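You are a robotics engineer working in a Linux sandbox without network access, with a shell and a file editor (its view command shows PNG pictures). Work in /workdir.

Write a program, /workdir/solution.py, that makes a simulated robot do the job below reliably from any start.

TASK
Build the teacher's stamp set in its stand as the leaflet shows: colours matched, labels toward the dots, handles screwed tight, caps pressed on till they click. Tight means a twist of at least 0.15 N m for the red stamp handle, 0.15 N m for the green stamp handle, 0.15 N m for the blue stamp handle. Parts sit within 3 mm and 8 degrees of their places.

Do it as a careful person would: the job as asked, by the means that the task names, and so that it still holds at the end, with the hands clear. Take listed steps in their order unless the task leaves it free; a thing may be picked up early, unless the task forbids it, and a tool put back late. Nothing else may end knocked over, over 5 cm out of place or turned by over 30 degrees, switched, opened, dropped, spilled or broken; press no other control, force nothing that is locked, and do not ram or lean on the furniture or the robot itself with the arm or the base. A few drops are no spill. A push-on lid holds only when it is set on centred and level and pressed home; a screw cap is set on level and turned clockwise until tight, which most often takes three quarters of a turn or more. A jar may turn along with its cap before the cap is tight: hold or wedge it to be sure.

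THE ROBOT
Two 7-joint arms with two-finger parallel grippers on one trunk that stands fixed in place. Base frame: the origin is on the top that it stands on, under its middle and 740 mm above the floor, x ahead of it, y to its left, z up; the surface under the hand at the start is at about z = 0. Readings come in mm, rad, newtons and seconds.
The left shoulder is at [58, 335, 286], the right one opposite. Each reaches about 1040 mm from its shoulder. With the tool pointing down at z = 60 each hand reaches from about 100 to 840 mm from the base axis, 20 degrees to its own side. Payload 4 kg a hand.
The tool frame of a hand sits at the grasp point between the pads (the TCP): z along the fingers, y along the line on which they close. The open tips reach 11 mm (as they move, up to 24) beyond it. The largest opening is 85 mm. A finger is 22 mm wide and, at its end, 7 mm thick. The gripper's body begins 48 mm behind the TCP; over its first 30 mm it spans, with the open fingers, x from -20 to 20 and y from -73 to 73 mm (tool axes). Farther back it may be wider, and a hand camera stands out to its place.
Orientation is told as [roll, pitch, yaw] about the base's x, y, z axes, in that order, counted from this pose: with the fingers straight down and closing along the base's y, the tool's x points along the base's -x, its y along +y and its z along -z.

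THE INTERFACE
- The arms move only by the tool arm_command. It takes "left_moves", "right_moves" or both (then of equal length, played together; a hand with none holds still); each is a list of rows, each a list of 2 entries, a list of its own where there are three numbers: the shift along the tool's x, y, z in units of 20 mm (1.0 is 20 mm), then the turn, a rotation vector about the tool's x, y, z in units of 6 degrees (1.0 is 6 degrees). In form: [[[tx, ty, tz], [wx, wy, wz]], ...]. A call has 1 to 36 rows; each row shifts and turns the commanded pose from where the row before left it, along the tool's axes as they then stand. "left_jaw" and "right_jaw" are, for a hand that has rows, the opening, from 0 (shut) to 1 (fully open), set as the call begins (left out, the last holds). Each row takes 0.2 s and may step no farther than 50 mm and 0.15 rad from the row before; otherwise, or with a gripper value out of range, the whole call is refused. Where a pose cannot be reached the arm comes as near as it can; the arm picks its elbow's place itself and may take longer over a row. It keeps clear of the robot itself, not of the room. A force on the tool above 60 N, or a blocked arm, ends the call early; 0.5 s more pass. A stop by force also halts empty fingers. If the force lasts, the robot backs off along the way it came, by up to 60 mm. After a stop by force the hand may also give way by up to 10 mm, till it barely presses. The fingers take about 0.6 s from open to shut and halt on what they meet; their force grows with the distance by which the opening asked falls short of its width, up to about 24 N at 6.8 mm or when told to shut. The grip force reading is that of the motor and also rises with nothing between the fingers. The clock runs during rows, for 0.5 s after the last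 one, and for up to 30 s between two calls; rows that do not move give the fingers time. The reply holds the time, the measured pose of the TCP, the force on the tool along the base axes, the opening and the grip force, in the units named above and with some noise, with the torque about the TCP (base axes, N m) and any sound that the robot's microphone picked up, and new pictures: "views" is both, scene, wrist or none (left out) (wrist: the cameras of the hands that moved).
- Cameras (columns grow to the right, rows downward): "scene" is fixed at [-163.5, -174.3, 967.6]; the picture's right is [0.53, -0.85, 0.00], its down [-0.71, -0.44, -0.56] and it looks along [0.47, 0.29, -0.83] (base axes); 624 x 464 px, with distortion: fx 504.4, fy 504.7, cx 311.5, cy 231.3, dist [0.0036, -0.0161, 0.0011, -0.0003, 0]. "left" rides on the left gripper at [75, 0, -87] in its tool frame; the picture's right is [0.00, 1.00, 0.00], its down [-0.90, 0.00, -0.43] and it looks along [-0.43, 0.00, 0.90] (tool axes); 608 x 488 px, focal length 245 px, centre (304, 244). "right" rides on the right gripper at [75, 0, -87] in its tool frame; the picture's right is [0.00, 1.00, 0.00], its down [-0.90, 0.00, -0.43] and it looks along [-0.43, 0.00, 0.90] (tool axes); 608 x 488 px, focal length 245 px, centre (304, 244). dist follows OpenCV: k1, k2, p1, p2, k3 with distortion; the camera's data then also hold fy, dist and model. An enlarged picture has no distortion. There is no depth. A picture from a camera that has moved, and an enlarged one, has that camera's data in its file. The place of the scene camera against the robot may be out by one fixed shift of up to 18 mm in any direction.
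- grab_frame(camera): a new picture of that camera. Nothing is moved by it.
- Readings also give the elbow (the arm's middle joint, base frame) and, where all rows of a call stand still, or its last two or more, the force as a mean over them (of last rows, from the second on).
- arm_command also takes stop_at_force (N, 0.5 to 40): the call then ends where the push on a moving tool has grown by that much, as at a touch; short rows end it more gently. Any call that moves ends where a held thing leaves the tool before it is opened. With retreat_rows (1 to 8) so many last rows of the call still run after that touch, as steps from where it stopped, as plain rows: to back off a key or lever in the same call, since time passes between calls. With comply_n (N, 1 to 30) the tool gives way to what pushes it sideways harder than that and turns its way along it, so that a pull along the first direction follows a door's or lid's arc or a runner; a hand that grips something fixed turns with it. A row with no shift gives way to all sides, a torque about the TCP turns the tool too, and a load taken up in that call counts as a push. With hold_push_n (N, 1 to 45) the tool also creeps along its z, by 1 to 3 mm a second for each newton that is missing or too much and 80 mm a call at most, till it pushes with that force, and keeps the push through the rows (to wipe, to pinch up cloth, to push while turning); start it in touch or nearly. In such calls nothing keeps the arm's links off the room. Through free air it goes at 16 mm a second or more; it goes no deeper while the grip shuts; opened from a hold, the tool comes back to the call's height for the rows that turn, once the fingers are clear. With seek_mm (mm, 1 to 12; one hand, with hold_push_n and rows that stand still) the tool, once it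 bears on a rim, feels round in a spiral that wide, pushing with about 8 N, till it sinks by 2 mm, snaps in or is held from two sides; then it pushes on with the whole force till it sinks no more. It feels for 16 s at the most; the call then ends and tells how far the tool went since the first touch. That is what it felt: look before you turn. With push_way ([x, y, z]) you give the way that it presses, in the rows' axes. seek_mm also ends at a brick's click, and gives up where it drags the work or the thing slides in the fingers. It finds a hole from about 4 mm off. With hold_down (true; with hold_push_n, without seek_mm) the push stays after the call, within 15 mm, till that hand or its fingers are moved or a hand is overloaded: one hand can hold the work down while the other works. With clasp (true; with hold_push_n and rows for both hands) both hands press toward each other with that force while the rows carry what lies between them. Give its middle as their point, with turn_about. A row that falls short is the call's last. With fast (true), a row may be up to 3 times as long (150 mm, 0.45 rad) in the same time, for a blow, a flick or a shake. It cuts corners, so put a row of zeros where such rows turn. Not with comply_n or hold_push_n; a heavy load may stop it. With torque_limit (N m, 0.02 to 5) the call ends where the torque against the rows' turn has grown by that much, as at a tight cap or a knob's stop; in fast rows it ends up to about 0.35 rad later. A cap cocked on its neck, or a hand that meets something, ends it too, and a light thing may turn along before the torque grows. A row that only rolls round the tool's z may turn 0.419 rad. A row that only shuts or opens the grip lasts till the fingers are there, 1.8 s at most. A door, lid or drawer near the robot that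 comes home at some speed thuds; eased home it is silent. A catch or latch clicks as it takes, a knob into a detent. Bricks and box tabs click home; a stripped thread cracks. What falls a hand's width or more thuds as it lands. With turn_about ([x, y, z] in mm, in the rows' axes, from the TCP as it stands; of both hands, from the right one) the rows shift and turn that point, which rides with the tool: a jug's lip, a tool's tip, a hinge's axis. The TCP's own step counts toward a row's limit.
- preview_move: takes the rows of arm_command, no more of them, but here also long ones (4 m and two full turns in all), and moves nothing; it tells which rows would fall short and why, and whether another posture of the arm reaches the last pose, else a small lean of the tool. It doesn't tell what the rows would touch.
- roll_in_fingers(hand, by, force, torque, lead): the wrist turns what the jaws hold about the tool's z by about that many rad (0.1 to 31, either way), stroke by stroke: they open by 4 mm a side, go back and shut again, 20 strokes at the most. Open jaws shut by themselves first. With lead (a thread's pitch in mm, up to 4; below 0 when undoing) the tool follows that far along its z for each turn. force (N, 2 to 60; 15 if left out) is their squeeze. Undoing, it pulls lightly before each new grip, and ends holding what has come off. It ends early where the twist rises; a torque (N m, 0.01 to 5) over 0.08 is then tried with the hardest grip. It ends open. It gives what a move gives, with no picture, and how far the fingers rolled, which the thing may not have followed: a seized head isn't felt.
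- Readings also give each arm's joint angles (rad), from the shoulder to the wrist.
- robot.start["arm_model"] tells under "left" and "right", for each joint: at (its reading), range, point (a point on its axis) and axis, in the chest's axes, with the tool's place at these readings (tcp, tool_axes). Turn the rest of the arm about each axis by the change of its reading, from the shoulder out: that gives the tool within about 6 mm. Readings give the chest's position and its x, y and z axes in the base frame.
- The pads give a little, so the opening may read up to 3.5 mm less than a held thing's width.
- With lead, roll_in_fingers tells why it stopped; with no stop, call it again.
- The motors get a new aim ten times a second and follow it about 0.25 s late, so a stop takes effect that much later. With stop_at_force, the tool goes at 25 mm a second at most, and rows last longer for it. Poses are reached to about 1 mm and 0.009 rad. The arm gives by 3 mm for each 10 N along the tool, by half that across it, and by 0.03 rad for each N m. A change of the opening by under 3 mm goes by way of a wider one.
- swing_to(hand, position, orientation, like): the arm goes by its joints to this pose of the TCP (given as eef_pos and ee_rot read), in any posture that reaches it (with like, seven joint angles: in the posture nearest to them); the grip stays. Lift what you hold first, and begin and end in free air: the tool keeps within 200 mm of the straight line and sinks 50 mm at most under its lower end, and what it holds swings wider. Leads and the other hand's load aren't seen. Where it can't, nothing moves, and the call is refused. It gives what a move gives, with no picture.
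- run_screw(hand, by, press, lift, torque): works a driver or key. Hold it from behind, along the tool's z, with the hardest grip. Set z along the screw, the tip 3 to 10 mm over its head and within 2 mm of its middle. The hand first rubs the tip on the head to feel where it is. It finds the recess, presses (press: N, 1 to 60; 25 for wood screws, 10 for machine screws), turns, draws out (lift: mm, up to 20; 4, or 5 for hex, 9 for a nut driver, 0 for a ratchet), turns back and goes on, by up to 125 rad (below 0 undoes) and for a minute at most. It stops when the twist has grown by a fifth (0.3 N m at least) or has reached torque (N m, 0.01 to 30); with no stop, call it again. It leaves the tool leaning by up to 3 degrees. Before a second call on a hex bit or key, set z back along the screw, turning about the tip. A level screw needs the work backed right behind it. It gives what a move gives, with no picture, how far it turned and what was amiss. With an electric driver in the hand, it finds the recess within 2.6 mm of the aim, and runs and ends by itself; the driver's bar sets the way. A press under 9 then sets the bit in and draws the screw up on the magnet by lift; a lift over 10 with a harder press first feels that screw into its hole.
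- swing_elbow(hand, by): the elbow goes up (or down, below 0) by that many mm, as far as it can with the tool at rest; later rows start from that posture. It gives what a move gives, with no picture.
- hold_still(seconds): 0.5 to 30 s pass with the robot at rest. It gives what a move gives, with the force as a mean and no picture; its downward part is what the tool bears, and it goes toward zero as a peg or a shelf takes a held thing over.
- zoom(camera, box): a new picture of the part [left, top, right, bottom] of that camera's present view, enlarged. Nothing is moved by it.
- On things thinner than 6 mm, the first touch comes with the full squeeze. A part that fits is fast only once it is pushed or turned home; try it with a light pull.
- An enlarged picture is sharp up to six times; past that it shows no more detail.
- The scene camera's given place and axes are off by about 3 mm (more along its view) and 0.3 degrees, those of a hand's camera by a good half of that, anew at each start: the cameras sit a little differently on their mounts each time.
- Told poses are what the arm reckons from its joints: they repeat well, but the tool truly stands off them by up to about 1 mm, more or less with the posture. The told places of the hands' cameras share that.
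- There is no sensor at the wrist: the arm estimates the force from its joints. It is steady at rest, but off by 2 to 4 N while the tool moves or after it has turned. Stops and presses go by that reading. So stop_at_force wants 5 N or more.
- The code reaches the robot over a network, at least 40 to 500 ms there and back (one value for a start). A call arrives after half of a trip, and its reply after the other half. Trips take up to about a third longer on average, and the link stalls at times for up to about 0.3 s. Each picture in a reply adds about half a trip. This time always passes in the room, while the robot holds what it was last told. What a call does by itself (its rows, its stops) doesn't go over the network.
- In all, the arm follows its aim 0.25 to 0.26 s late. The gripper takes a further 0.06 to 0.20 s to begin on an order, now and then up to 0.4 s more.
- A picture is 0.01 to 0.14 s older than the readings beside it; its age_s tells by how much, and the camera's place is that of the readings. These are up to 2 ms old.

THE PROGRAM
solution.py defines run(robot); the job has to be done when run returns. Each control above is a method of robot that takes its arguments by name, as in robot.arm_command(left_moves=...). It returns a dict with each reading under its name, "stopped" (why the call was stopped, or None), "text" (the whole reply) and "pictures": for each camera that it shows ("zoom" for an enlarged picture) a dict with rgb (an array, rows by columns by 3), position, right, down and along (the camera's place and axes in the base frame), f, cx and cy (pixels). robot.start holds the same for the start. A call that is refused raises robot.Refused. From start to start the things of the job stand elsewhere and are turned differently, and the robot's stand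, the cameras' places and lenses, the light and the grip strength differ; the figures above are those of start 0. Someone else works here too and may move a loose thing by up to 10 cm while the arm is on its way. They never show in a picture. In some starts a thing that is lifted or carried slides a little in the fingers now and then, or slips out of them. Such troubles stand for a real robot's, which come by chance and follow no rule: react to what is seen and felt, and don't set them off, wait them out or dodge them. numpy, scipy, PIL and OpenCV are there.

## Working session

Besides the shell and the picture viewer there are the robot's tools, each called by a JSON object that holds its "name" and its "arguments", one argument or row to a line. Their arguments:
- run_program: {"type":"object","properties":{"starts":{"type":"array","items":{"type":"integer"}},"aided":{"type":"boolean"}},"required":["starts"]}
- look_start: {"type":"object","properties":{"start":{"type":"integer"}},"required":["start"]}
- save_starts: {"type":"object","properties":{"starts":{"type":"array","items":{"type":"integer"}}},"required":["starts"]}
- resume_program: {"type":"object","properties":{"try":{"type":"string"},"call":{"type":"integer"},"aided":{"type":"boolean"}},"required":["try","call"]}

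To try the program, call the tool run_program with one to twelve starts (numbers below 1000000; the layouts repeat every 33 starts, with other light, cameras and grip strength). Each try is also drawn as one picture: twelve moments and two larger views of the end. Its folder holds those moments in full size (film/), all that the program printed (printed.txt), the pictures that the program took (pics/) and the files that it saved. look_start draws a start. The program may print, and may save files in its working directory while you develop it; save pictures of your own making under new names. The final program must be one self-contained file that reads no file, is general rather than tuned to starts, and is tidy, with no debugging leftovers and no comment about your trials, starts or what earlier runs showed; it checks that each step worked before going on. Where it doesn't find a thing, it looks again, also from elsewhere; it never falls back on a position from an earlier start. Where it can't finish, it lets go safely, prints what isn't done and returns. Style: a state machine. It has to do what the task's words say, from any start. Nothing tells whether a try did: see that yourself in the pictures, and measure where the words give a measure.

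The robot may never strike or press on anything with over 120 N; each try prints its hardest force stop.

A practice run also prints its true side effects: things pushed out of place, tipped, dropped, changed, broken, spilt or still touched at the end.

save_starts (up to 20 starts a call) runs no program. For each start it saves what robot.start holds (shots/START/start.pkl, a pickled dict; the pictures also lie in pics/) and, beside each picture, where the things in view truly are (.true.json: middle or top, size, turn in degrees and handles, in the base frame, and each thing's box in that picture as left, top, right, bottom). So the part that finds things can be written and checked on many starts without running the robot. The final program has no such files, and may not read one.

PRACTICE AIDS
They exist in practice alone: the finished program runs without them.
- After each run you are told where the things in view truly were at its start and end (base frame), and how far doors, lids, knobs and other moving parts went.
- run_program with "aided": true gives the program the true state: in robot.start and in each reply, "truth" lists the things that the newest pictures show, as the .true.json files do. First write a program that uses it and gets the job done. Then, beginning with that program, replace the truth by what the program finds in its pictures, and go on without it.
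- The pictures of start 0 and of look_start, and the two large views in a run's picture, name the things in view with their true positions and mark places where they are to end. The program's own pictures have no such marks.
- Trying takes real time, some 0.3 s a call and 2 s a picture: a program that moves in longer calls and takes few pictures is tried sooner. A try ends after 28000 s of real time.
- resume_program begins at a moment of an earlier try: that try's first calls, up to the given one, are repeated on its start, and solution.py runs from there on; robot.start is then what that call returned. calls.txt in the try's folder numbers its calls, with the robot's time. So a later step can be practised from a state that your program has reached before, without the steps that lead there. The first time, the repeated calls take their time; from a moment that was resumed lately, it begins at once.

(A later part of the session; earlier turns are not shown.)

```bash
cd /workdir; cat src/80_job.py
```

```text
# ----------------------------------------------------------------------------------------------------- the job

STEPS = [Part(colour, kind) for kind in (DIE, MOUNT, HANDLE, CAP) for colour in ("blue", "green", "red")]
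STEPS.append(Part("purple", PAD))
STATIONS = [(10, 380.0, 1), (55, 380.0, -1)]  # bearing in degrees, radius, and looking outward (1) or inward (-1)
FAR_STATIONS = [(10, 590.0, -1), (-35, 380.0, -1)]
SURVEY_HEIGHT = 345.0
HOVERS = [(-35.0, 75.0), (-50.0, 110.0), (0.0, 95.0), (25.0, 150.0)]  # beside and above a place
TOUCH = 7.0          # N
TIGHT = 0.3          # N m; twice what is asked for, since the wrist's reading is rough
PECKS = [np.zeros(3)] + [yawed(k * np.pi / 3) @ [1.9, 0.0, 0.0] for k in (0, 3, 1, 4, 2, 5)]
LEAST_THREAD = 12.0  # rad; a handle that sticks sooner sits askew
MOST_SURVEYS = 3     # for each part
MOST_ATTEMPTS = 20


class Job:
    """The state machine. Each state is a method that gives the next state, or None at the end."""

    def __init__(self, robot):
        self.robot = robot
        self.arms = [Arm(robot, "right"), Arm(robot, "left")]
        self.world = World()
        self.planner = Planner(self.world, self.arms)
        self.arm = None      # the arm at work
        self.part = None     # the part at hand
        self.lying = None    # its pose where it was found
        self.unread = False  # whether it is a mount whose label has yet to be found
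        self.up = UP         # the way that its top pointed when it was last let go
        self.clutter = None  # points of the things around it
        self.grip = None     # its pose in the tool frame while it is held
        self.goal = None     # the pose that it is to take in the stand
        self.fastened = []   # the handles that went tight and the caps that clicked
        self.doubts = []
        self.tries = Counter()

    def run(self):
        state = self.survey
        while state:
            try:
                state = state()
            except self.robot.Refused as refusal:
                self.doubts.append(f"the robot refused a call ({refusal})")
                state = self.report if state == self.finish else self.finish

    # Moves and looks that the states share

    def count(self, what):
        """Counts a try at something for the part at hand. Gives how many went before."""
        self.tries[self.part, what] += 1
        return self.tries[self.part, what] - 1

    def load(self):
        return None if self.grip is None else apply(self.grip, self.part.kind.points)

    def held(self):
        return self.arm.pose @ self.grip

    def travel(self, goal, onward=()):
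        """Goes by a clear way to a pose from which some more can be reached; raises the elbow where it would sag."""
        arm, path = self.arm, self.planner.route(self.arm, goal, self.load(), onward)
        while path:
            steady = max(self.planner.steady_steps(arm, path + list(onward)), 2)
            if not arm.move(path[:steady], still=1):
                return False
            if steady < len(path) + len(onward):
                arm.raise_elbow()
            path = path[steady:]
        return path is not None

    def rest(self):
        if self.travel(self.planner.rests[self.arm]) and self.arm.wound > 1.0:
            self.arm.unwind()

    def use(self, arm):
        """Sends the other arm to rest before an arm begins."""
        if self.arm not in (None, arm):
            self.rest()
        self.arm = arm

    def withdraw(self, rise=0.0):
        """Up by some mm, back along the fingers, and up out of everything; where the mast bars that, away from it."""
        arm = self.arm
        outward, boxes, paths = unit(arm.aim[:3, 3] * [1, 1, 0]), hand_boxes(arm.opening, self.load()), []
        for up, out in ((rise, 0.0), (0.0, 0.0), (0.0, 25.0), (0.0, 70.0)):
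            low = shifted(backed(arm.aim, BACK_OFF), up * UP + out * outward)
            paths.append([shifted(arm.aim, up * UP), low, self.planner.lifted(low, boxes)])
        arm.move(next((path for path in paths if arm.in_reach(path)), paths[1]), still=1)

    def let_go(self):
        self.arm.set_fingers(min(self.arm.opening + 10.0, FULL_OPENING))
        self.grip = None
        self.withdraw()

    def visit(self, point, slant, whim, wish=lambda arm, T: 0.0, onward=lambda T: [T]):
        """Goes where an empty hand sees a point. Gives the poses that it can go on through, or None."""
        def cost(arm, T):
            return 0.6 * (arm is not self.arm) + wish(arm, T)

        for arm, T in itertools.islice(self.planner.viewpoints(point, self.arms, slant, whim, cost), 8):
            self.use(arm)
            if self.travel(onward(T)[0], onward(T)[1:]):
                arm.set_fingers(FULL_OPENING)
                return onward(T)
        return None

    def stereo(self, poses, at=None, reach=0.0):
        views = [self.arm.look(at, reach)]
        for T in poses[1:]:
            self.arm.move([T], still=1)
            views.append(self.arm.look(at, reach))
        return views

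    def covers(self, view, stand):
        """What hides the stand: the parts in it and the one in the hand."""
        held = [] if self.grip is None else [apply(view.tool, 1.1 * self.load())]
        return self.world.placed_solids(stand) + held

    def seek_stand(self, views, middle, reach):
        """Seeks the stand within a reach of a point. False if no turn of it fits clearly best."""
        guesses = guess_stands(views, middle, reach)
        results = [fit_stand(views, guess, self.covers, (9.0, 6.0, 4.0)) for guess in guesses]
        (stand, best), (_, second) = sorted(results, key=lambda result: -result[1])[:2]
        if best > max(0.5, second + 0.08):
            self.world.stand = stand
        return best > max(0.5, second + 0.08)

    def track_stand(self, view):
        """Measures the stand closely, and seeks it nearby if it was moved. False if it isn't found."""
        world = self.world
        for least in (0.85, 0.7):
            stand, share = fit_stand([view], world.stand, self.covers, (7.0, 4.0, 2.0, 1.5), give=1.5)
            if share > least:
                world.stand = stand
                return True
            if not self.seek_stand([view], world.stand[:2, 3], 170.0):
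                break
        return False

    def measure_grip(self):
        """Measures how the part lies between the fingers. False if the picture doesn't show it clearly."""
        view = self.arm.look(apply(self.held(), self.part.kind.middle), 44.0)
        T, share = trace_held(view, self.part, view.tool @ self.grip)
        if share > 0.55:
            self.grip = inverse(view.tool) @ T
        return share > 0.55

    def sits_straight(self):
        """Whether the part is so held that nearly upright fingers can set it in."""
        kind = self.part.kind
        tips = lowest(inverse(self.grip), np.array(finger_boxes(self.arm.opening))) - (kind.waist - kind.bite)
        return self.grip[2, 2] < -np.cos(0.14) and abs(apply(self.grip, kind.waist * UP)[0]) < 9.0 and tips > -1.8

    def lost(self):
        """Whether the part has left the fingers; if so, it is to be sought below them."""
        arm = self.arm
        if arm.opening > np.ptp(self.load()[:, 1]) - 7.0:
            return False
        self.world.expect(self.part, arm.pose[:3, 3] * [1, 1, 0] + 12.0 * UP)
        self.grip = None
        self.withdraw()
        return True

    def lower(self, T, depth):
        """Lowers the held part to just above a pose of the tool, then feels on down by some mm at most."""
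        arm = self.arm
        if arm.move([T], stop_at_force=TOUCH):
            aside = (T[:3, 3] - arm.pose[:3, 3]) * [1, 1, 0]
            arm.move([shifted(arm.aim, aside - down * UP) for down in (2.0, depth)], step=3.0, stop_at_force=TOUCH)

    def look_at_label(self, part, T, whim):
        """Looks at a long side of a mount at a pose. Gives the side of its label, or 0."""
        middle = apply(T, MOUNT.middle)

        def frontal(arm, tool):
            return 12.0 * max(0.0, 0.4 - abs(unit(apply(tool, arm.camera.mount[:3, 3]) - middle) @ T[:3, 1]))

        if not self.visit(middle, 0.5, whim, frontal):
            return 0
        view = self.arm.look(middle, 45.0)
        T, share = retrace(view, part, T)
        return label_side(view, part, T) if share > 0.5 else 0

    def seen_in_place(self, part):
        """Whether pictures from where the hand is, or from elsewhere, show a part in its place."""
        world, kind = self.world, part.kind
        for look in range(4):
            middle = apply(part.place(world.stand), kind.middle)
            near = np.linalg.norm((self.arm.pose[:3, 3] - middle)[:2]) < 40.0 and not look
            if near or self.visit(middle, 0.3, 1.5 * look):
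                self.arm.set_fingers(FULL_OPENING)
                if self.track_stand(self.arm.look()):
                    place = part.place(world.stand)
                    view = self.arm.look(apply(place, kind.middle), 48.0)
                    T, share = trace([view], part, place, [1.5, 1.5, 0.2, 1e-5, 1e-5, 0.05], (3.0, 1.5, 0.8),
                                     sunk=max(0.0, STAND_TOP - kind.seat))
                    distance, angle = gap(T, place)
                    if share > 0.5 and distance < 2.5 and (kind.round or angle < 0.12):
                        return True
        return False

    # States

    def survey(self):
        """Looks over the whole table for the stand, the obstacles and the parts."""
        world, planner = self.world, self.planner
        before = self.tries["survey"]
        self.tries["survey"] += 1
        if self.count("survey") == MOST_SURVEYS:
            return self.finish
        world.hints = [hint for hint in world.hints if hint.kind and not hint.visits]
        if not before:
            for arm in self.arms:
                arm.move([shifted(arm.aim, UP * max(0.0, SURVEY_HEIGHT - arm.aim[2, 3]))])
                planner.rests[arm] = arm.station(np.radians(10), 380.0, SURVEY_HEIGHT, 0.0)
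            for self.arm in self.arms:
                self.rest()
        views, twist = [], (np.pi / 2, -np.pi / 2, 0.0, 0.8)[before % 4]
        for arm in self.arms[::-1]:
            for bearing, radius, way in STATIONS + FAR_STATIONS:
                T = arm.station(np.radians(bearing), radius, SURVEY_HEIGHT, way * twist)
                if (bearing, radius, way) in STATIONS or planner.over_table(arm, T):
                    self.use(arm)
                    if self.travel(triangle(T)[0], triangle(T)[1:]):
                        arm.set_fingers(FULL_OPENING)
                        station = self.stereo(triangle(T))
                        arm.camera.tables += [table_colour(view.rgb) for view in station]
                        world.add_station(station)
                        views.append(station[0])
        planner.choose_rests()
        for self.arm in self.arms:
            self.rest()
        if not views or not self.seek_stand(views, (400.0, 0.0), 560.0):
            return self.survey
        return self.find if self.part else self.calibrate

    def calibrate(self):
        """Rolls each hand above the stand, to learn where its camera truly sits."""
        world = self.world
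        for arm in self.arms[::-1]:
            self.use(arm)
            views, obstacles = [], self.planner.surroundings(arm)
            for twist, height in ((-2.0, 230.0), (-0.7, 170.0), (0.7, 230.0), (2.0, 170.0)):
                poses = [arm.joined(world.stand[:3, 3] + (height + more) * UP, np.zeros(3), arm.inward * twist)
                         for more in (0, 60, 120)]
                clear = [T for T in poses
                         if np.isfinite(arm.strain(T)) and room(arm, T, hand_boxes(FULL_OPENING), obstacles) > 15.0]
                if clear and self.travel(clear[0]):
                    views.append(arm.look())
            if len(views) >= 3:
                widths = (9.0, 6.0, 4.0, 3.0, 2.0, 1.5)
                stand, share = fit_stand(views, world.stand, self.covers, widths, camera=arm.camera)
                if share > 0.65:
                    world.stand = stand
                else:
                    arm.camera.fix = np.eye(4)
        return self.next_part

    def next_part(self):
        left = [part for part in STEPS if part not in self.world.placed]
        self.part, self.up = left[0] if left else None, UP
        return self.find if left else self.inspect

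    def find(self):
        """Looks closely at the likeliest place of the part, and measures it and what lies around it."""
        world, part = self.world, self.part
        hint = world.best_hint(part)
        if hint is None:
            return self.survey
        hint.visits += 1
        if self.arm.wound > 1.6:
            self.rest()
        place = part.place(world.stand)[:3, 3]

        def handiness(arm, _):
            strains = [arm.strain(arm.joined(point + 30.0 * UP, np.zeros(3), 0.0)) for point in (hint.point, place)]
            return min(strains[0], 2.0) + 0.5 * min(strains[1], 2.0) + np.linalg.norm(hint.point - arm.shoulder) / 400.0

        slant = 0.25 if part.kind is HANDLE else 0.1
        poses = self.visit(hint.point, slant, 1.5 * (hint.visits - 1), handiness, triangle)
        if poses is None:
            return self.find
        views = self.stereo(poses, hint.point, 100.0)
        best = world.best_sighting(views, part, self.up)
        if best is None:
            hint.kind = None if hint.kind is part.kind else hint.kind
            world.add_hints(self.arm.look())
            return self.find
        if best.share < 0.7 and self.count("faint") % 3 < 2:
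            return self.find
        best.hint.visits = 0
        self.lying = settled(views, part, best.pose, best.share)
        pixels, points = edge_points(views, 135.0)
        own = views[0].drawn([apply(self.lying, solid) for solid in part.kind.solids], 7)
        self.clutter = thinned(points[~own[pixels[:, 1], pixels[:, 0]] & (points[:, 2] > 2.5)], 3.0, 6)
        if self.count("pick") == MOST_ATTEMPTS:
            return self.finish
        self.unread = part.kind is MOUNT
        return self.read_label if self.unread and tilt_of(self.lying) < 0.8 else self.pick

    def read_label(self):
        """Puts the label on the -y side of the mount's frame, as in the stand's; an unread mount is moved first."""
        side = self.look_at_label(self.part, self.lying, 1.5 * self.tries[self.part, "unread label"])
        if side > 0:
            self.lying = self.lying @ pose(rotation=yawed(np.pi))
        self.unread = not side
        return self.pick if side or self.count("unread label") % 2 else self.find

    def pick(self):
        """Takes the part up."""
        part, middle = self.part, apply(self.lying, self.part.kind.middle)
        grasping = Grasping(self.planner, part, self.clutter)
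        for grasp in grasping.choices(self.lying, self.arm, self.tries[part, "failed pick"]):
            self.use(grasp.arm)
            self.arm.set_fingers(grasp.width + grasp.slack)
            T, high = grasping.approach(self.lying, grasp)
            if self.travel(high, [backed(T, BACK_OFF), T]):
                break
        else:
            barred = self.count("failed pick") and self.world.leaflet.is_near(middle)
            return self.make_room if barred and not self.tries["nudge"] else self.find
        arm = self.arm
        now, share = retrace(arm.look(middle, 50.0), part, self.lying)
        if share < 0.5:
            self.count("failed pick")
            return self.find
        T = shifted(T, (apply(now, part.kind.middle) - middle) * [1, 1, 0.5])
        arm.move([backed(T, BACK_OFF)], still=2)
        arm.move([T], stop_at_force=TOUCH)
        if gap(arm.pose, T)[0] < 3.5:
            arm.set_fingers(0.0)
            if -4.5 < arm.opening - grasp.width < 2.5:
                self.world.take(part, middle)
                self.grip = inverse(grasp.frame)
                self.withdraw(14.0)
                return self.check_grip
            arm.set_fingers(grasp.width + grasp.slack)
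        self.withdraw()
        self.count("failed pick")
        return self.find

    def make_room(self):
        """Eases the leaflet away from a part that it bars: once only, so that it stays near its place."""
        for arm, path in self.planner.nudges(self.lying[:3, 3])[:6]:
            self.use(arm)
            arm.set_fingers(0.0)
            if self.travel(path[0], path[1:]):
                self.tries["nudge"] += 1
                arm.move(path[1:], stop_at_force=2.0 * TOUCH)
                self.withdraw()
                self.rest()
                self.world.edges = self.world.edges[:0]
                return self.survey
        return self.find

    def check_grip(self):
        if self.lost():
            return self.find
        self.measure_grip()
        return self.carry if self.sits_straight() and not self.unread else self.set_down

    def set_down(self):
        """Puts the held part on the bare table, to take it again in a better way."""
        arm, part = self.arm, self.part
        for spot in self.planner.spots(arm, part, self.grip)[:24] + [self.lying]:
            T = spot @ inverse(self.grip)
            high = self.planner.lifted(T, hand_boxes(arm.opening, self.load()))
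            arrived = self.travel(high, [T, backed(T, BACK_OFF)])
            if self.lost():
                return self.find
            if arrived:
                break
        else:
            return self.finish
        self.measure_grip()
        T = spot @ inverse(self.grip)
        arm.move([pose([*T[:2, 3], arm.aim[2, 3]], T[:3, :3])])
        self.lower(shifted(T, 6.0 * UP), 16.0)
        self.world.expect(part, apply(self.held(), part.kind.middle))
        self.up = self.held()[:3, 2]
        self.let_go()
        return self.audit if self.tries.pop((part, "misfit"), 0) else self.find

    def audit(self):
        """Where a part would not go into its place, checks the loose part that it was to go on."""
        beneath = [part for part in self.world.placed if part.colour == self.part.colour]
        if not beneath or beneath[-1] in self.fastened:
            return self.find
        self.part = beneath[-1]
        self.world.placed.remove(self.part)
        return self.verify

    def carry(self):
        """Brings the part above its place, and measures the stand and the grip there."""
        arm, part, world, planner = self.arm, self.part, self.world, self.planner
        before = self.count("carry") % 5
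        _, goal = planner.fitting(arm, part, inverse(self.grip), arm.opening)
        if goal is None or before == 4:
            return self.set_down
        T, local, stand = goal @ inverse(self.grip), inverse(world.stand) @ goal, world.stand
        boxes = hand_boxes(arm.opening, self.load())
        for aside, rise in HOVERS[before:] + HOVERS[:before]:
            hover = planner.lifted(shifted(T @ pose([aside, 0.0, 0.0]), rise * UP), boxes)
            clear = room(arm, hover, boxes, planner.surroundings(arm)) > 10.0
            arrived = clear and self.travel(hover, [shifted(T, rise * UP), T])
            if self.lost():
                return self.find
            if arrived:
                break
        else:
            return self.set_down
        if not self.track_stand(arm.look()) or gap(stand, world.stand)[0] > 10.0 or not self.measure_grip():
            return self.carry
        self.goal = world.stand @ local
        return self.set_in if self.sits_straight() else self.set_down

    def set_in(self):
        """Lowers the part into its place. On a rim it feels round; a cap would drag the stamp, so it pecks instead."""
        arm, kind = self.arm, self.part.kind
        T = shifted(self.goal @ inverse(self.grip), UP * (kind.entry + 6.0 - kind.seat))
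        arm.heard = []
        arm.move([pose([*T[:2, 3], arm.aim[2, 3]], T[:3, :3])])

        def height():
            return self.held()[2, 3] - self.world.stand[2, 3]

        for offset in PECKS if kind is CAP else PECKS[:2]:
            if self.lost():
                return self.find
            self.lower(shifted(T, offset), kind.entry + 12.0 - kind.rest)
            if kind.rest - 3.0 < height() < kind.entry + 3.0:
                arm.move(still=5, hold_push_n=6.0)
            if kind is CAP and arm.heard_click():
                return self.press
            if kind.rest + 2.5 < height() < kind.entry + 3.0 and kind is not CAP:
                arm.move(still=5, hold_push_n=9.0, seek_mm=3.0)
            if not kind.entry - 2.5 < height() < kind.entry + 3.0:
                break
            arm.move([shifted(arm.aim, 12.0 * UP)])
        if self.lost():
            return self.find
        if not kind.seat - 2.5 < height() < (kind.entry - 1.5 if kind is HANDLE else kind.rest + 2.5):
            self.count("misfit")
            self.withdraw(14.0)
            return self.carry
        return self.screw if kind is HANDLE else self.press if kind is CAP else self.release

    def screw(self):
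        """Turns the handle down its stud until it is tight."""
        arm = self.arm
        foot = apply(arm.pose, self.grip[:3, 3] * [1, 0, 1])
        arm.set_fingers(arm.opening + 10.0)
        self.grip = None
        height = self.world.stand[2, 3] + HANDLE.rest + HANDLE.held_at(0.0, 0.0)[2, 3]
        arm.move([arm.joined([*foot[:2], height], np.zeros(3), arm.present_twist())], still=1)
        rolled = 0.0
        for _ in range(4):
            rolled += arm.roll(24.0, force=20.0, torque=TIGHT, lead=1.0)
            if arm.stopped or rolled > 36.0:
                break
        if "twist" not in arm.stopped or rolled < LEAST_THREAD:
            return self.unscrew
        self.fastened.append(self.part)
        self.withdraw()
        return self.verify

    def unscrew(self):
        """Takes a handle that did not go tight off its stud again."""
        arm = self.arm
        arm.roll(-24.0, force=20.0, lead=-1.0)
        arm.set_fingers(0.0)
        self.grip = inverse(HANDLE.held_at(0.0, 0.0))
        self.count("misfit")
        self.withdraw(14.0)
        return self.check_grip

    def press(self):
        """Pushes the cap on until it clicks: between the fingers, and failing that with their tips."""
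        arm = self.arm
        for push in (16.0, 22.0):
            if not arm.heard_click():
                arm.move(still=6, hold_push_n=push)
        top = apply(self.held(), CAP.points[:, 2].max() * UP)
        self.let_go()
        if not arm.heard_click():
            T = arm.joined([*top[:2], self.goal[2, 3] + 12.0 + tip_reach(0.0)], np.zeros(3), arm.present_twist())
            arm.move([shifted(T, 30.0 * UP)], opening=0.0, still=4)
            self.lower(shifted(T, 8.0 * UP), 14.0)
            arm.move(still=8, hold_push_n=28.0)
            self.withdraw()
        if arm.heard_click():
            self.fastened.append(self.part)
        return self.verify

    def release(self):
        self.let_go()
        return self.verify

    def verify(self):
        """Checks in pictures that the part is in its place, and a mount's label toward its dot."""
        world, part = self.world, self.part
        world.placed.append(part)
        good = self.seen_in_place(part)
        if good and part.kind is MOUNT:
            sides = (self.look_at_label(part, part.place(world.stand), 1.5 * look) for look in range(3))
            good = next((side for side in sides if side), -1) < 0
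        if not good and part not in self.fastened:
            world.placed.remove(part)
            world.expect(part, apply(part.place(world.stand), part.kind.middle))
        return self.next_part

    def inspect(self):
        """Looks once more at the top of each stamp."""
        for cap in (part for part in STEPS if part.kind is CAP):
            if cap not in self.fastened:
                self.doubts.append(f"the {cap} did not click")
            if not self.seen_in_place(cap):
                self.doubts.append(f"the {cap.colour} stamp is not seen upright in its pocket")
        return self.finish

    def finish(self):
        """Sets down what is still held, and takes the hand clear."""
        if self.grip is not None:
            self.lower(self.arm.aim, 400.0)
            self.let_go()
        if self.arm:
            self.rest()
        return self.report

    def report(self):
        undone = [f"the {part} is not in its place" for part in STEPS if part not in self.world.placed] + self.doubts
        print("Not done: " + "; ".join(undone) + "." if undone else "The stamp set is built.")


def run(robot):
    Job(robot).run()
```

```bash
cd /workdir; cat src/10_base.py src/15_hand.py src/20_arm.py src/30_view.py
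```

```text
"""Builds the teacher's stamp set in its stand: dies, mounts, handles, caps, ink pad.

Lengths are in mm and angles in rad. A pose is a 4 x 4 matrix in the base frame, unless its name says otherwise.
"""
import contextlib
import heapq
import itertools
from collections import Counter
from dataclasses import dataclass, field
from functools import cached_property

import cv2
import numpy as np
from scipy import ndimage
from scipy.optimize import differential_evolution
from scipy.spatial import cKDTree
from scipy.spatial.transform import Rotation

UP = np.array([0.0, 0.0, 1.0])
TOOL_DOWN = np.diag([-1.0, 1.0, -1.0])


# ---------------------------------------------------------------------------------------------------- geometry

def turn(vector):
    """Rotation matrix of a rotation vector."""
    return Rotation.from_rotvec(vector).as_matrix()


def turn_vector(matrix):
    return Rotation.from_matrix(matrix).as_rotvec()


def yawed(angle):
    return turn([0.0, 0.0, angle])


def pose(position=(0.0, 0.0, 0.0), rotation=None):
    out = np.eye(4)
    out[:3, 3] = position
    if rotation is not None:
        out[:3, :3] = rotation
    return out


def inverse(T):
    return pose(-T[:3, :3].T @ T[:3, 3], T[:3, :3].T)


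def apply(T, points):
    return np.asarray(points, float) @ T[:3, :3].T + T[:3, 3]


def shifted(T, by):
    return pose(T[:3, 3] + by, T[:3, :3])


def backed(T, by):
    return T @ pose([0.0, 0.0, -by])


def unit(vector):
    return vector / max(np.linalg.norm(vector), 1e-9)


def wrapped(angle):
    return (angle + np.pi) % (2 * np.pi) - np.pi


def swing(start, end):
    """The shortest rotation vector that takes one direction to another."""
    axis = np.cross(start, end)
    if np.linalg.norm(axis) < 1e-6:
        axis = np.cross(start, [0.6, 0.8, 0.1])
    return unit(axis) * np.arccos(np.clip(np.dot(start, end), -1.0, 1.0))


def tilt_of(T):
    return np.arccos(np.clip(T[2, 2], -1.0, 1.0))


def gap(A, B):
    """Distance and angle between two poses."""
    return np.linalg.norm(A[:3, 3] - B[:3, 3]), np.linalg.norm(turn_vector(A[:3, :3].T @ B[:3, :3]))


def between(A, B, share):
    spin = turn_vector(A[:3, :3].T @ B[:3, :3])
    return pose(A[:3, 3] + share * (B[:3, 3] - A[:3, 3]), A[:3, :3] @ turn(share * spin))


def lattice(low, high, pitch):
    return np.array(list(itertools.product(*[np.linspace(a, b, 1 + int(np.ceil((b - a) / pitch)))
                                             for a, b in zip(low, high)])))


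# ------------------------------------------------------------------------------------------ the shape of a hand

FULL_OPENING = 85.0


def tip_reach(opening):
    """How far the finger tips stand beyond the TCP."""
    return np.sqrt(57.5 ** 2 - (opening / 2 - 5.5) ** 2) - 33.0


def corners(low, high):
    return np.array(list(itertools.product(*zip(low, high))), float)


def finger_boxes(opening):
    """Pads, their supports and knuckles, and the palm, as opposite corners in the tool frame."""
    inner, tip = opening / 2, tip_reach(opening)
    left = [((-11, inner, tip - 38), (11, inner + 7.5, tip)),
            ((-8, inner, tip - 44), (8, inner + 14, tip - 6)),
            ((-16, inner, tip - 60), (16, inner + 32, tip - 40)),
            ((-19, 10, -95), (19, max(inner, 25.0) + 22, tip - 56))]
    right = [((low[0], -high[1], low[2]), (high[0], -low[1], high[2])) for low, high in left]
    return left + right + [((-20, -42, -95), (20, 42, -46))]


BODY_BOXES = [((-15, -70, -97), (15, 70, -76)), ((-36, -36, -150), (36, 36, -95)), ((30, -14, -120), (100, 14, -81)),
              ((-56, -16, -123), (-30, 16, -87)), ((30, -48, -172), (73, 48, -133))]
LINK_RADIUS = 47.0

# -------------------------------------------------------------------------------------------------------- arms

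STILL_ROW = [[0.0, 0.0, 0.0], [0.0, 0.0, 0.0]]
MAX_ROWS = 36


def row_between(A, B):
    step = inverse(A) @ B
    return [(step[:3, 3] / 20.0).tolist(), (np.degrees(turn_vector(step[:3, :3])) / 6.0).tolist()]


def subdivided(start, path, step=45.0, angle=0.14):
    """The poses of a path, with more put in so that no step is too long for a row."""
    out = []
    for goal in path:
        distance, spin = gap(start, goal)
        count = int(max(1, np.ceil(distance / step), np.ceil(spin / angle)))
        out += [between(start, goal, (k + 1) / count) for k in range(count)]
        start = goal
    return out


class Chain:
    """The joints of an arm. The robot turns them as little as it can, so the elbow's way can be foreseen."""

    def __init__(self, model, chest):
        self.readings = np.array(model["at"])
        self.points, self.axes = apply(chest, model["point"]), model["axis"] @ chest[:3, :3].T
        self.tool = chest @ pose(model["tcp"], np.array(model["tool_axes"]).T)

    def at(self, joints):
        """The tool's pose, and a point and the axis of each joint."""
        T, points, axes = np.eye(4), [], []
        for point, axis, rotation in zip(self.points, self.axes, turn(self.axes * (joints - self.readings)[:, None])):
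            points.append(apply(T, point))
            axes.append(T[:3, :3] @ axis)
            T = T @ pose(point - rotation @ point, rotation)
        return T @ self.tool, np.array(points), np.array(axes)

    def elbows(self, joints, path):
        for goal in path:
            for _ in range(3):
                T, points, axes = self.at(joints)
                slopes = np.vstack([np.cross(axes, T[:3, 3] - points).T / 1000.0, axes.T])
                miss = np.append((goal[:3, 3] - T[:3, 3]) / 1000.0, turn_vector(goal[:3, :3] @ T[:3, :3].T))
                joints = joints + np.linalg.lstsq(slopes, miss, rcond=0.01)[0]
            yield points[3]


class Arm:
    """One arm with its gripper and camera: readings, moves in absolute poses, and a rough model of its reach."""

    def __init__(self, robot, side):
        self.robot, self.side = robot, side
        start = robot.start
        self.chain = Chain(start["arm_model"][side], pose(start["chest position"], np.array(start["chest axes"]).T))
        points, axes, tool = self.chain.points, self.chain.axes, self.chain.tool
        self.shoulder = np.array([points[0][0], points[0][1], points[1][2]])
        self.upper_length = np.linalg.norm(points[3] - points[1])
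        self.fore_length = np.linalg.norm(points[5] - points[3])
        self.hand_length = np.linalg.norm(tool[:3, 3] - points[5])
        self.turn_sign, self.roll_sign = np.sign(axes[0, 2]), -np.sign(axes[6] @ tool[:3, 2])
        self.inward = -np.sign(self.shoulder[1])
        self.heard = []
        self.read(start)
        self.aim = self.pose
        self.camera = Camera(start["pictures"][side], self.pose)

    def read(self, reply):
        side = self.side
        self.pose = pose(reply[side + "_eef_pos"],
                         Rotation.from_euler("xyz", reply[side + "_ee_rot"]).as_matrix() @ TOOL_DOWN)
        self.opening = reply[side + "_opening"]
        self.joints, self.elbow = np.array(reply[side + "_joint angles"]), np.array(reply[side + "_elbow"])
        self.stopped = reply["stopped"] or ""
        self.heard += [line for line in reply["text"].splitlines() if line.startswith("heard")]

    @property
    def wound(self):
        """How far the upper arm or the forearm is twisted from its usual posture."""
        return max(abs(self.joints[2]), abs(self.joints[4]) - 0.6)

    def heard_click(self):
        return any("snap" in sound or "click" in sound for sound in self.heard)

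    def move(self, path=(), opening=None, still=0, step=45.0, **options):
        """Follows poses by straight lines. True if the tool got there and the call was not stopped."""
        poses = subdivided(self.aim, path, step) + [None] * still
        while poses:
            batch, poses = poses[:MAX_ROWS], poses[MAX_ROWS:]
            rows = []
            for goal in batch:
                rows.append(STILL_ROW if goal is None else row_between(self.aim, goal))
                self.aim = self.aim if goal is None else goal
            arguments = dict(options, **{self.side + "_moves": rows})
            if opening is not None:
                arguments[self.side + "_jaw"] = float(np.clip(opening / FULL_OPENING, 0.0, 1.0))
            self.read(self.robot.arm_command(**arguments))
            distance, spin = gap(self.aim, self.pose)
            if self.stopped or distance > 1.8 or spin > 0.015:
                self.aim = self.pose
            if self.stopped or distance > 6.0 or spin > 0.04:
                return False
        return True

    def set_fingers(self, opening):
        if abs(self.opening - opening) > 1.0:
            self.move(opening=opening, still=4)

    def roll(self, by, **options):
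        """Turns what the fingers hold, stroke by stroke. Gives the angle that they rolled."""
        reply = self.robot.roll_in_fingers(hand=self.side, by=by, **options)
        self.read(reply)
        self.aim = self.pose
        return reply["fingers rolled"]

    def raise_elbow(self):
        rise = self.elbow_of(self.pose)[2] - self.elbow[2]
        if rise > 3.0:
            self.read(self.robot.swing_elbow(hand=self.side, by=float(rise + 5.0)))
            self.aim = self.pose

    def unwind(self):
        """Swings the joints back to their usual posture; the tool ends where it was."""
        first, last = self.turn_sign * self.heading(self.pose), self.roll_sign * self.split(self.pose)[1]
        angles = Rotation.from_matrix(self.pose[:3, :3] @ TOOL_DOWN).as_euler("xyz")
        with contextlib.suppress(self.robot.Refused):
            self.read(self.robot.swing_to(hand=self.side, position=self.pose[:3, 3].tolist(),
                                          orientation=angles.tolist(),
                                          like=[float(first), 0.3, 0.0, 1.5, 0.0, 1.4, float(last)]))
        self.aim = self.pose

    def in_reach(self, path):
        """Asks the robot whether it can follow the poses from where it stands."""
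        poses = [self.aim] + path[::-1][::1 + len(path) // MAX_ROWS][::-1]
        rows = [row_between(A, B) for A, B in zip(poses, poses[1:])]
        try:
            return "fall short" not in self.robot.preview_move(**{self.side + "_moves": rows})["text"]
        except self.robot.Refused:
            return False

    def wrist_of(self, T):
        return T[:3, 3] - self.hand_length * T[:3, 2]

    def heading(self, T):
        wrist = self.wrist_of(T) - self.shoulder
        return np.arctan2(wrist[1], wrist[0])

    def split(self, T):
        """A tool orientation as lean and twist; at twist 0 the camera stands away from the shoulder."""
        lean = swing(-UP, T[:3, 2])
        level = turn(-lean) @ T[:3, :3]
        return lean, wrapped(np.arctan2(level[1, 0], level[0, 0]) - self.heading(T))

    def joined(self, position, lean, twist):
        T = pose(position, turn(lean) @ TOOL_DOWN)
        return pose(position, turn(lean) @ yawed(self.heading(T) + np.pi + twist) @ TOOL_DOWN)

    def elbow_of(self, T):
        line = self.wrist_of(T) - self.shoulder
        span = np.linalg.norm(line)
        along = (span ** 2 + self.upper_length ** 2 - self.fore_length ** 2) / (2 * span)
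        line = line / span
        return (self.shoulder + along * line
                + np.sqrt(max(self.upper_length ** 2 - along ** 2, 0.0)) * unit(UP - line[2] * line))

    def strain(self, T):
        """0 for an easy pose, growing toward the joints' ends; infinite beyond them."""
        wrist = self.wrist_of(T)
        span = np.linalg.norm(wrist - self.shoulder)
        longest = self.upper_length + self.fore_length
        bend = np.arccos(np.clip(np.dot(unit(wrist - self.elbow_of(T)), T[:3, 2]), -1.0, 1.0))
        twist = abs(self.split(T)[1])
        if not 0.345 * longest < span < 0.985 * longest or bend > 1.95 or twist > 2.65:
            return np.inf
        return (max(0.0, 0.43 - span / longest) * 12 + max(0.0, span / longest - 0.92) * 15
                + max(0.0, bend - 1.6, 0.5 - bend) * 2 + max(0.0, twist - 1.8))

    def station(self, bearing, radius, height, twist):
        """A pose with the fingers down, at a bearing from the shoulder that counts from ahead toward the other arm."""
        way = np.array([np.cos(bearing), self.inward * np.sin(bearing)])
        return self.joined([*(self.shoulder[:2] + radius * way), height], np.zeros(3), self.inward * twist)

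    def present_twist(self):
        """The twist, on the side of the last joint's dead zone where the arm really is."""
        twist = self.split(self.aim)[1]
        if abs(twist) > 2.4 and twist * self.roll_sign * self.joints[6] < -4.0:
            twist -= 2 * np.pi * np.sign(twist)
        return twist

    def sweep(self, start, goal, bow):
        """Poses on a bowed way to a goal that keep the wrist off the shoulder and out of the last joint's dead zone."""
        lean_a, twist_a = self.split(start)[0], self.present_twist()
        lean_b, twist_b = self.split(goal)
        a, b = start[:3, 3], goal[:3, 3]
        spin = abs(twist_b - twist_a + wrapped(self.heading(goal) - self.heading(start)))
        count = int(np.ceil(max((np.linalg.norm(b - a) + 2 * np.linalg.norm(bow)) / 40.0,
                                np.hypot(spin, np.linalg.norm(lean_b - lean_a)) / 0.13, 1.0)))
        nearest = min([300.0] + [np.linalg.norm((self.wrist_of(T) - self.shoulder)[:2]) for T in (start, goal)])
        poses = []
        for step in np.linspace(0.0, 1.0, count + 1)[1:-1]:
            share = (1 - np.cos(np.pi * step)) / 2 if np.any(bow) else step
            position = a + share * (b - a) + np.sin(np.pi * step) * bow
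            lean = lean_a + share * (lean_b - lean_a)
            out = (position + self.hand_length * turn(lean) @ UP - self.shoulder) * [1.0, 1.0, 0.0]
            position = position + unit(out) * max(0.0, nearest - np.linalg.norm(out))
            poses.append(self.joined(position, lean, twist_a + share * (twist_b - twist_a)))
        return poses + [goal]

    def look(self, at=None, reach=0.0):
        """A picture: the whole one, or one enlarged to show so many mm around a point."""
        if at is None:
            return View(self.robot.grab_frame(camera=self.side)["pictures"][self.side], self.camera, self.opening)
        camera = self.camera
        local = apply(inverse(self.pose @ camera.mount), at)
        half = camera.size / 2 * np.clip(2 * camera.f * reach / local[2] / camera.size[1], 1 / 5.9, 0.99)
        middle = np.clip(camera.size / 2 + camera.f * local[:2] / local[2], half, camera.size - half)
        box = [int(round(value)) for value in (*(middle - half), *(middle + half))]
        return View(self.robot.zoom(camera=self.side, box=box)["pictures"]["zoom"], camera, self.opening)


# ---------------------------------------------------------------------------------------------------- pictures

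TABLE_TINT = np.array([0.95, 1.0, 0.87])
HUES = {"red": (-14, 11), "green": (100, 155), "blue": (208, 246), "purple": (254, 300), "wood": (13, 31)}


def camera_pose(picture):
    axes = np.stack([picture["right"], picture["down"], picture["along"]], axis=1)
    return pose(picture["position"], Rotation.from_matrix(axes).as_matrix())


def table_colour(rgb):
    """The colour of the table top: the greenest broad surface in the part of a picture above the fingers."""
    small = cv2.resize(rgb[:int(0.57 * len(rgb))].astype(np.float32), None, fx=0.25, fy=0.25,
                       interpolation=cv2.INTER_AREA).reshape(-1, 3) + 2.0
    small = small[small.mean(axis=1) > 0.5 * np.median(small.mean(axis=1))]
    greenness = np.log(small) @ [-0.6, 1.0, -0.4]
    low, high = np.percentile(greenness, [80, 92])
    return np.median(small[(greenness >= low) & (greenness <= high)], axis=0)


class Camera:
    """What is known about a hand's camera: its place on the tool, the error of that place, its white balance."""

    def __init__(self, picture, tool):
        self.mount = inverse(tool) @ camera_pose(picture)
        self.fix = np.eye(4)
        self.f, self.size = picture["f"], np.array(picture["rgb"].shape[1::-1])
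        self.tables = [table_colour(picture["rgb"])]

    def balance(self):
        return (TABLE_TINT / np.median(self.tables, axis=0)).astype(np.float32)


class View:
    """One picture of a hand's camera, whole or enlarged."""

    def __init__(self, picture, camera, opening):
        self.camera, self.opening = camera, opening
        self.rgb, self.told = picture["rgb"], camera_pose(picture)
        self.f, self.centre = picture["f"], np.array([picture["cx"], picture["cy"]]) - 0.5
        self.size = np.array(self.rgb.shape[1::-1])

    @property
    def pose(self):
        return self.told @ self.camera.fix

    @property
    def tool(self):
        return self.told @ inverse(self.camera.mount)

    def pixels(self, local):
        return self.centre + self.f * local[..., :2] / np.maximum(local[..., 2:], 1.0)

    def project(self, points):
        return self.pixels(apply(inverse(self.pose), points))

    def rays(self, pixels):
        flat = (np.asarray(pixels, float) - self.centre) / self.f
        return np.concatenate([flat, np.ones_like(flat[..., :1])], axis=-1) @ self.pose[:3, :3].T

    def on_level(self, pixels, height):
        """Where the pixels' rays meet a level plane."""
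        rays, eye = self.rays(pixels), self.pose[:3, 3]
        return eye + rays * ((height - eye[2]) / np.minimum(rays[..., 2], -0.05))[..., None]

    def level_homography(self, height):
        """Takes (x, y, 1) on a level plane to pixels."""
        T = inverse(self.pose)
        lens = np.array([[self.f, 0, self.centre[0]], [0, self.f, self.centre[1]], [0, 0, 1]])
        return lens @ np.column_stack([T[:3, 0], T[:3, 1], height * T[:3, 2] + T[:3, 3]])

    def lookup(self, image, pixels, outside):
        column, row = np.moveaxis(np.round(pixels).astype(int), -1, 0)
        inside = (column >= 0) & (column < self.size[0]) & (row >= 0) & (row < self.size[1])
        return np.where(inside, image[row * inside, column * inside], outside)

    def drawn(self, solids, grow=0):
        """A mask of convex solids, each given by points in the base frame."""
        mask = np.zeros(self.rgb.shape[:2], np.uint8)
        for points in solids:
            outline = cv2.convexHull(np.clip(self.project(points), -9000, 9000).astype(np.int32))
            cv2.fillConvexPoly(mask, outline, 1)
            if grow:
                cv2.polylines(mask, [outline], True, 1, 2 * int(grow) + 1)
        return mask > 0

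    @cached_property
    def fingers(self):
        boxes = [corners(np.subtract(low, 1.5), np.add(high, 1.5)) for low, high in finger_boxes(self.opening)]
        return self.drawn([apply(self.tool, box) for box in boxes], 2)

    @cached_property
    def colours(self):
        """The picture with the table as a known tint at brightness 1."""
        return (cv2.GaussianBlur(self.rgb.astype(np.float32), (0, 0), 0.7) + 2.0) * self.camera.balance()

    @cached_property
    def masks(self):
        hue, strength, value = np.moveaxis(cv2.cvtColor(self.colours, cv2.COLOR_RGB2HSV), -1, 0)
        hue = (hue + 30) % 360 - 30
        lit = value * strength > 0.07
        masks = {}
        for name, (low, high) in HUES.items():
            masks["faint " + name] = (hue > low) & (hue < high) & (strength > 0.2) & lit
            masks[name] = masks["faint " + name] & (strength > 0.3)
        smooth = np.log(cv2.GaussianBlur(self.colours, (0, 0), 1.5) / TABLE_TINT.astype(np.float32))
        reddish, bluish = smooth[..., 0] - smooth[..., 1], smooth[..., 2] - smooth[..., 1]
        masks["table"] = (np.abs(reddish) < 0.035) & (np.abs(bluish) < 0.055) & (value > 0.3)
        masks["dark"] = (value < 0.2) | ((value < 0.65) & (bluish > 0.09)) | masks["purple"]
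        masks["faint dark"] = masks["dark"]
        return masks
```

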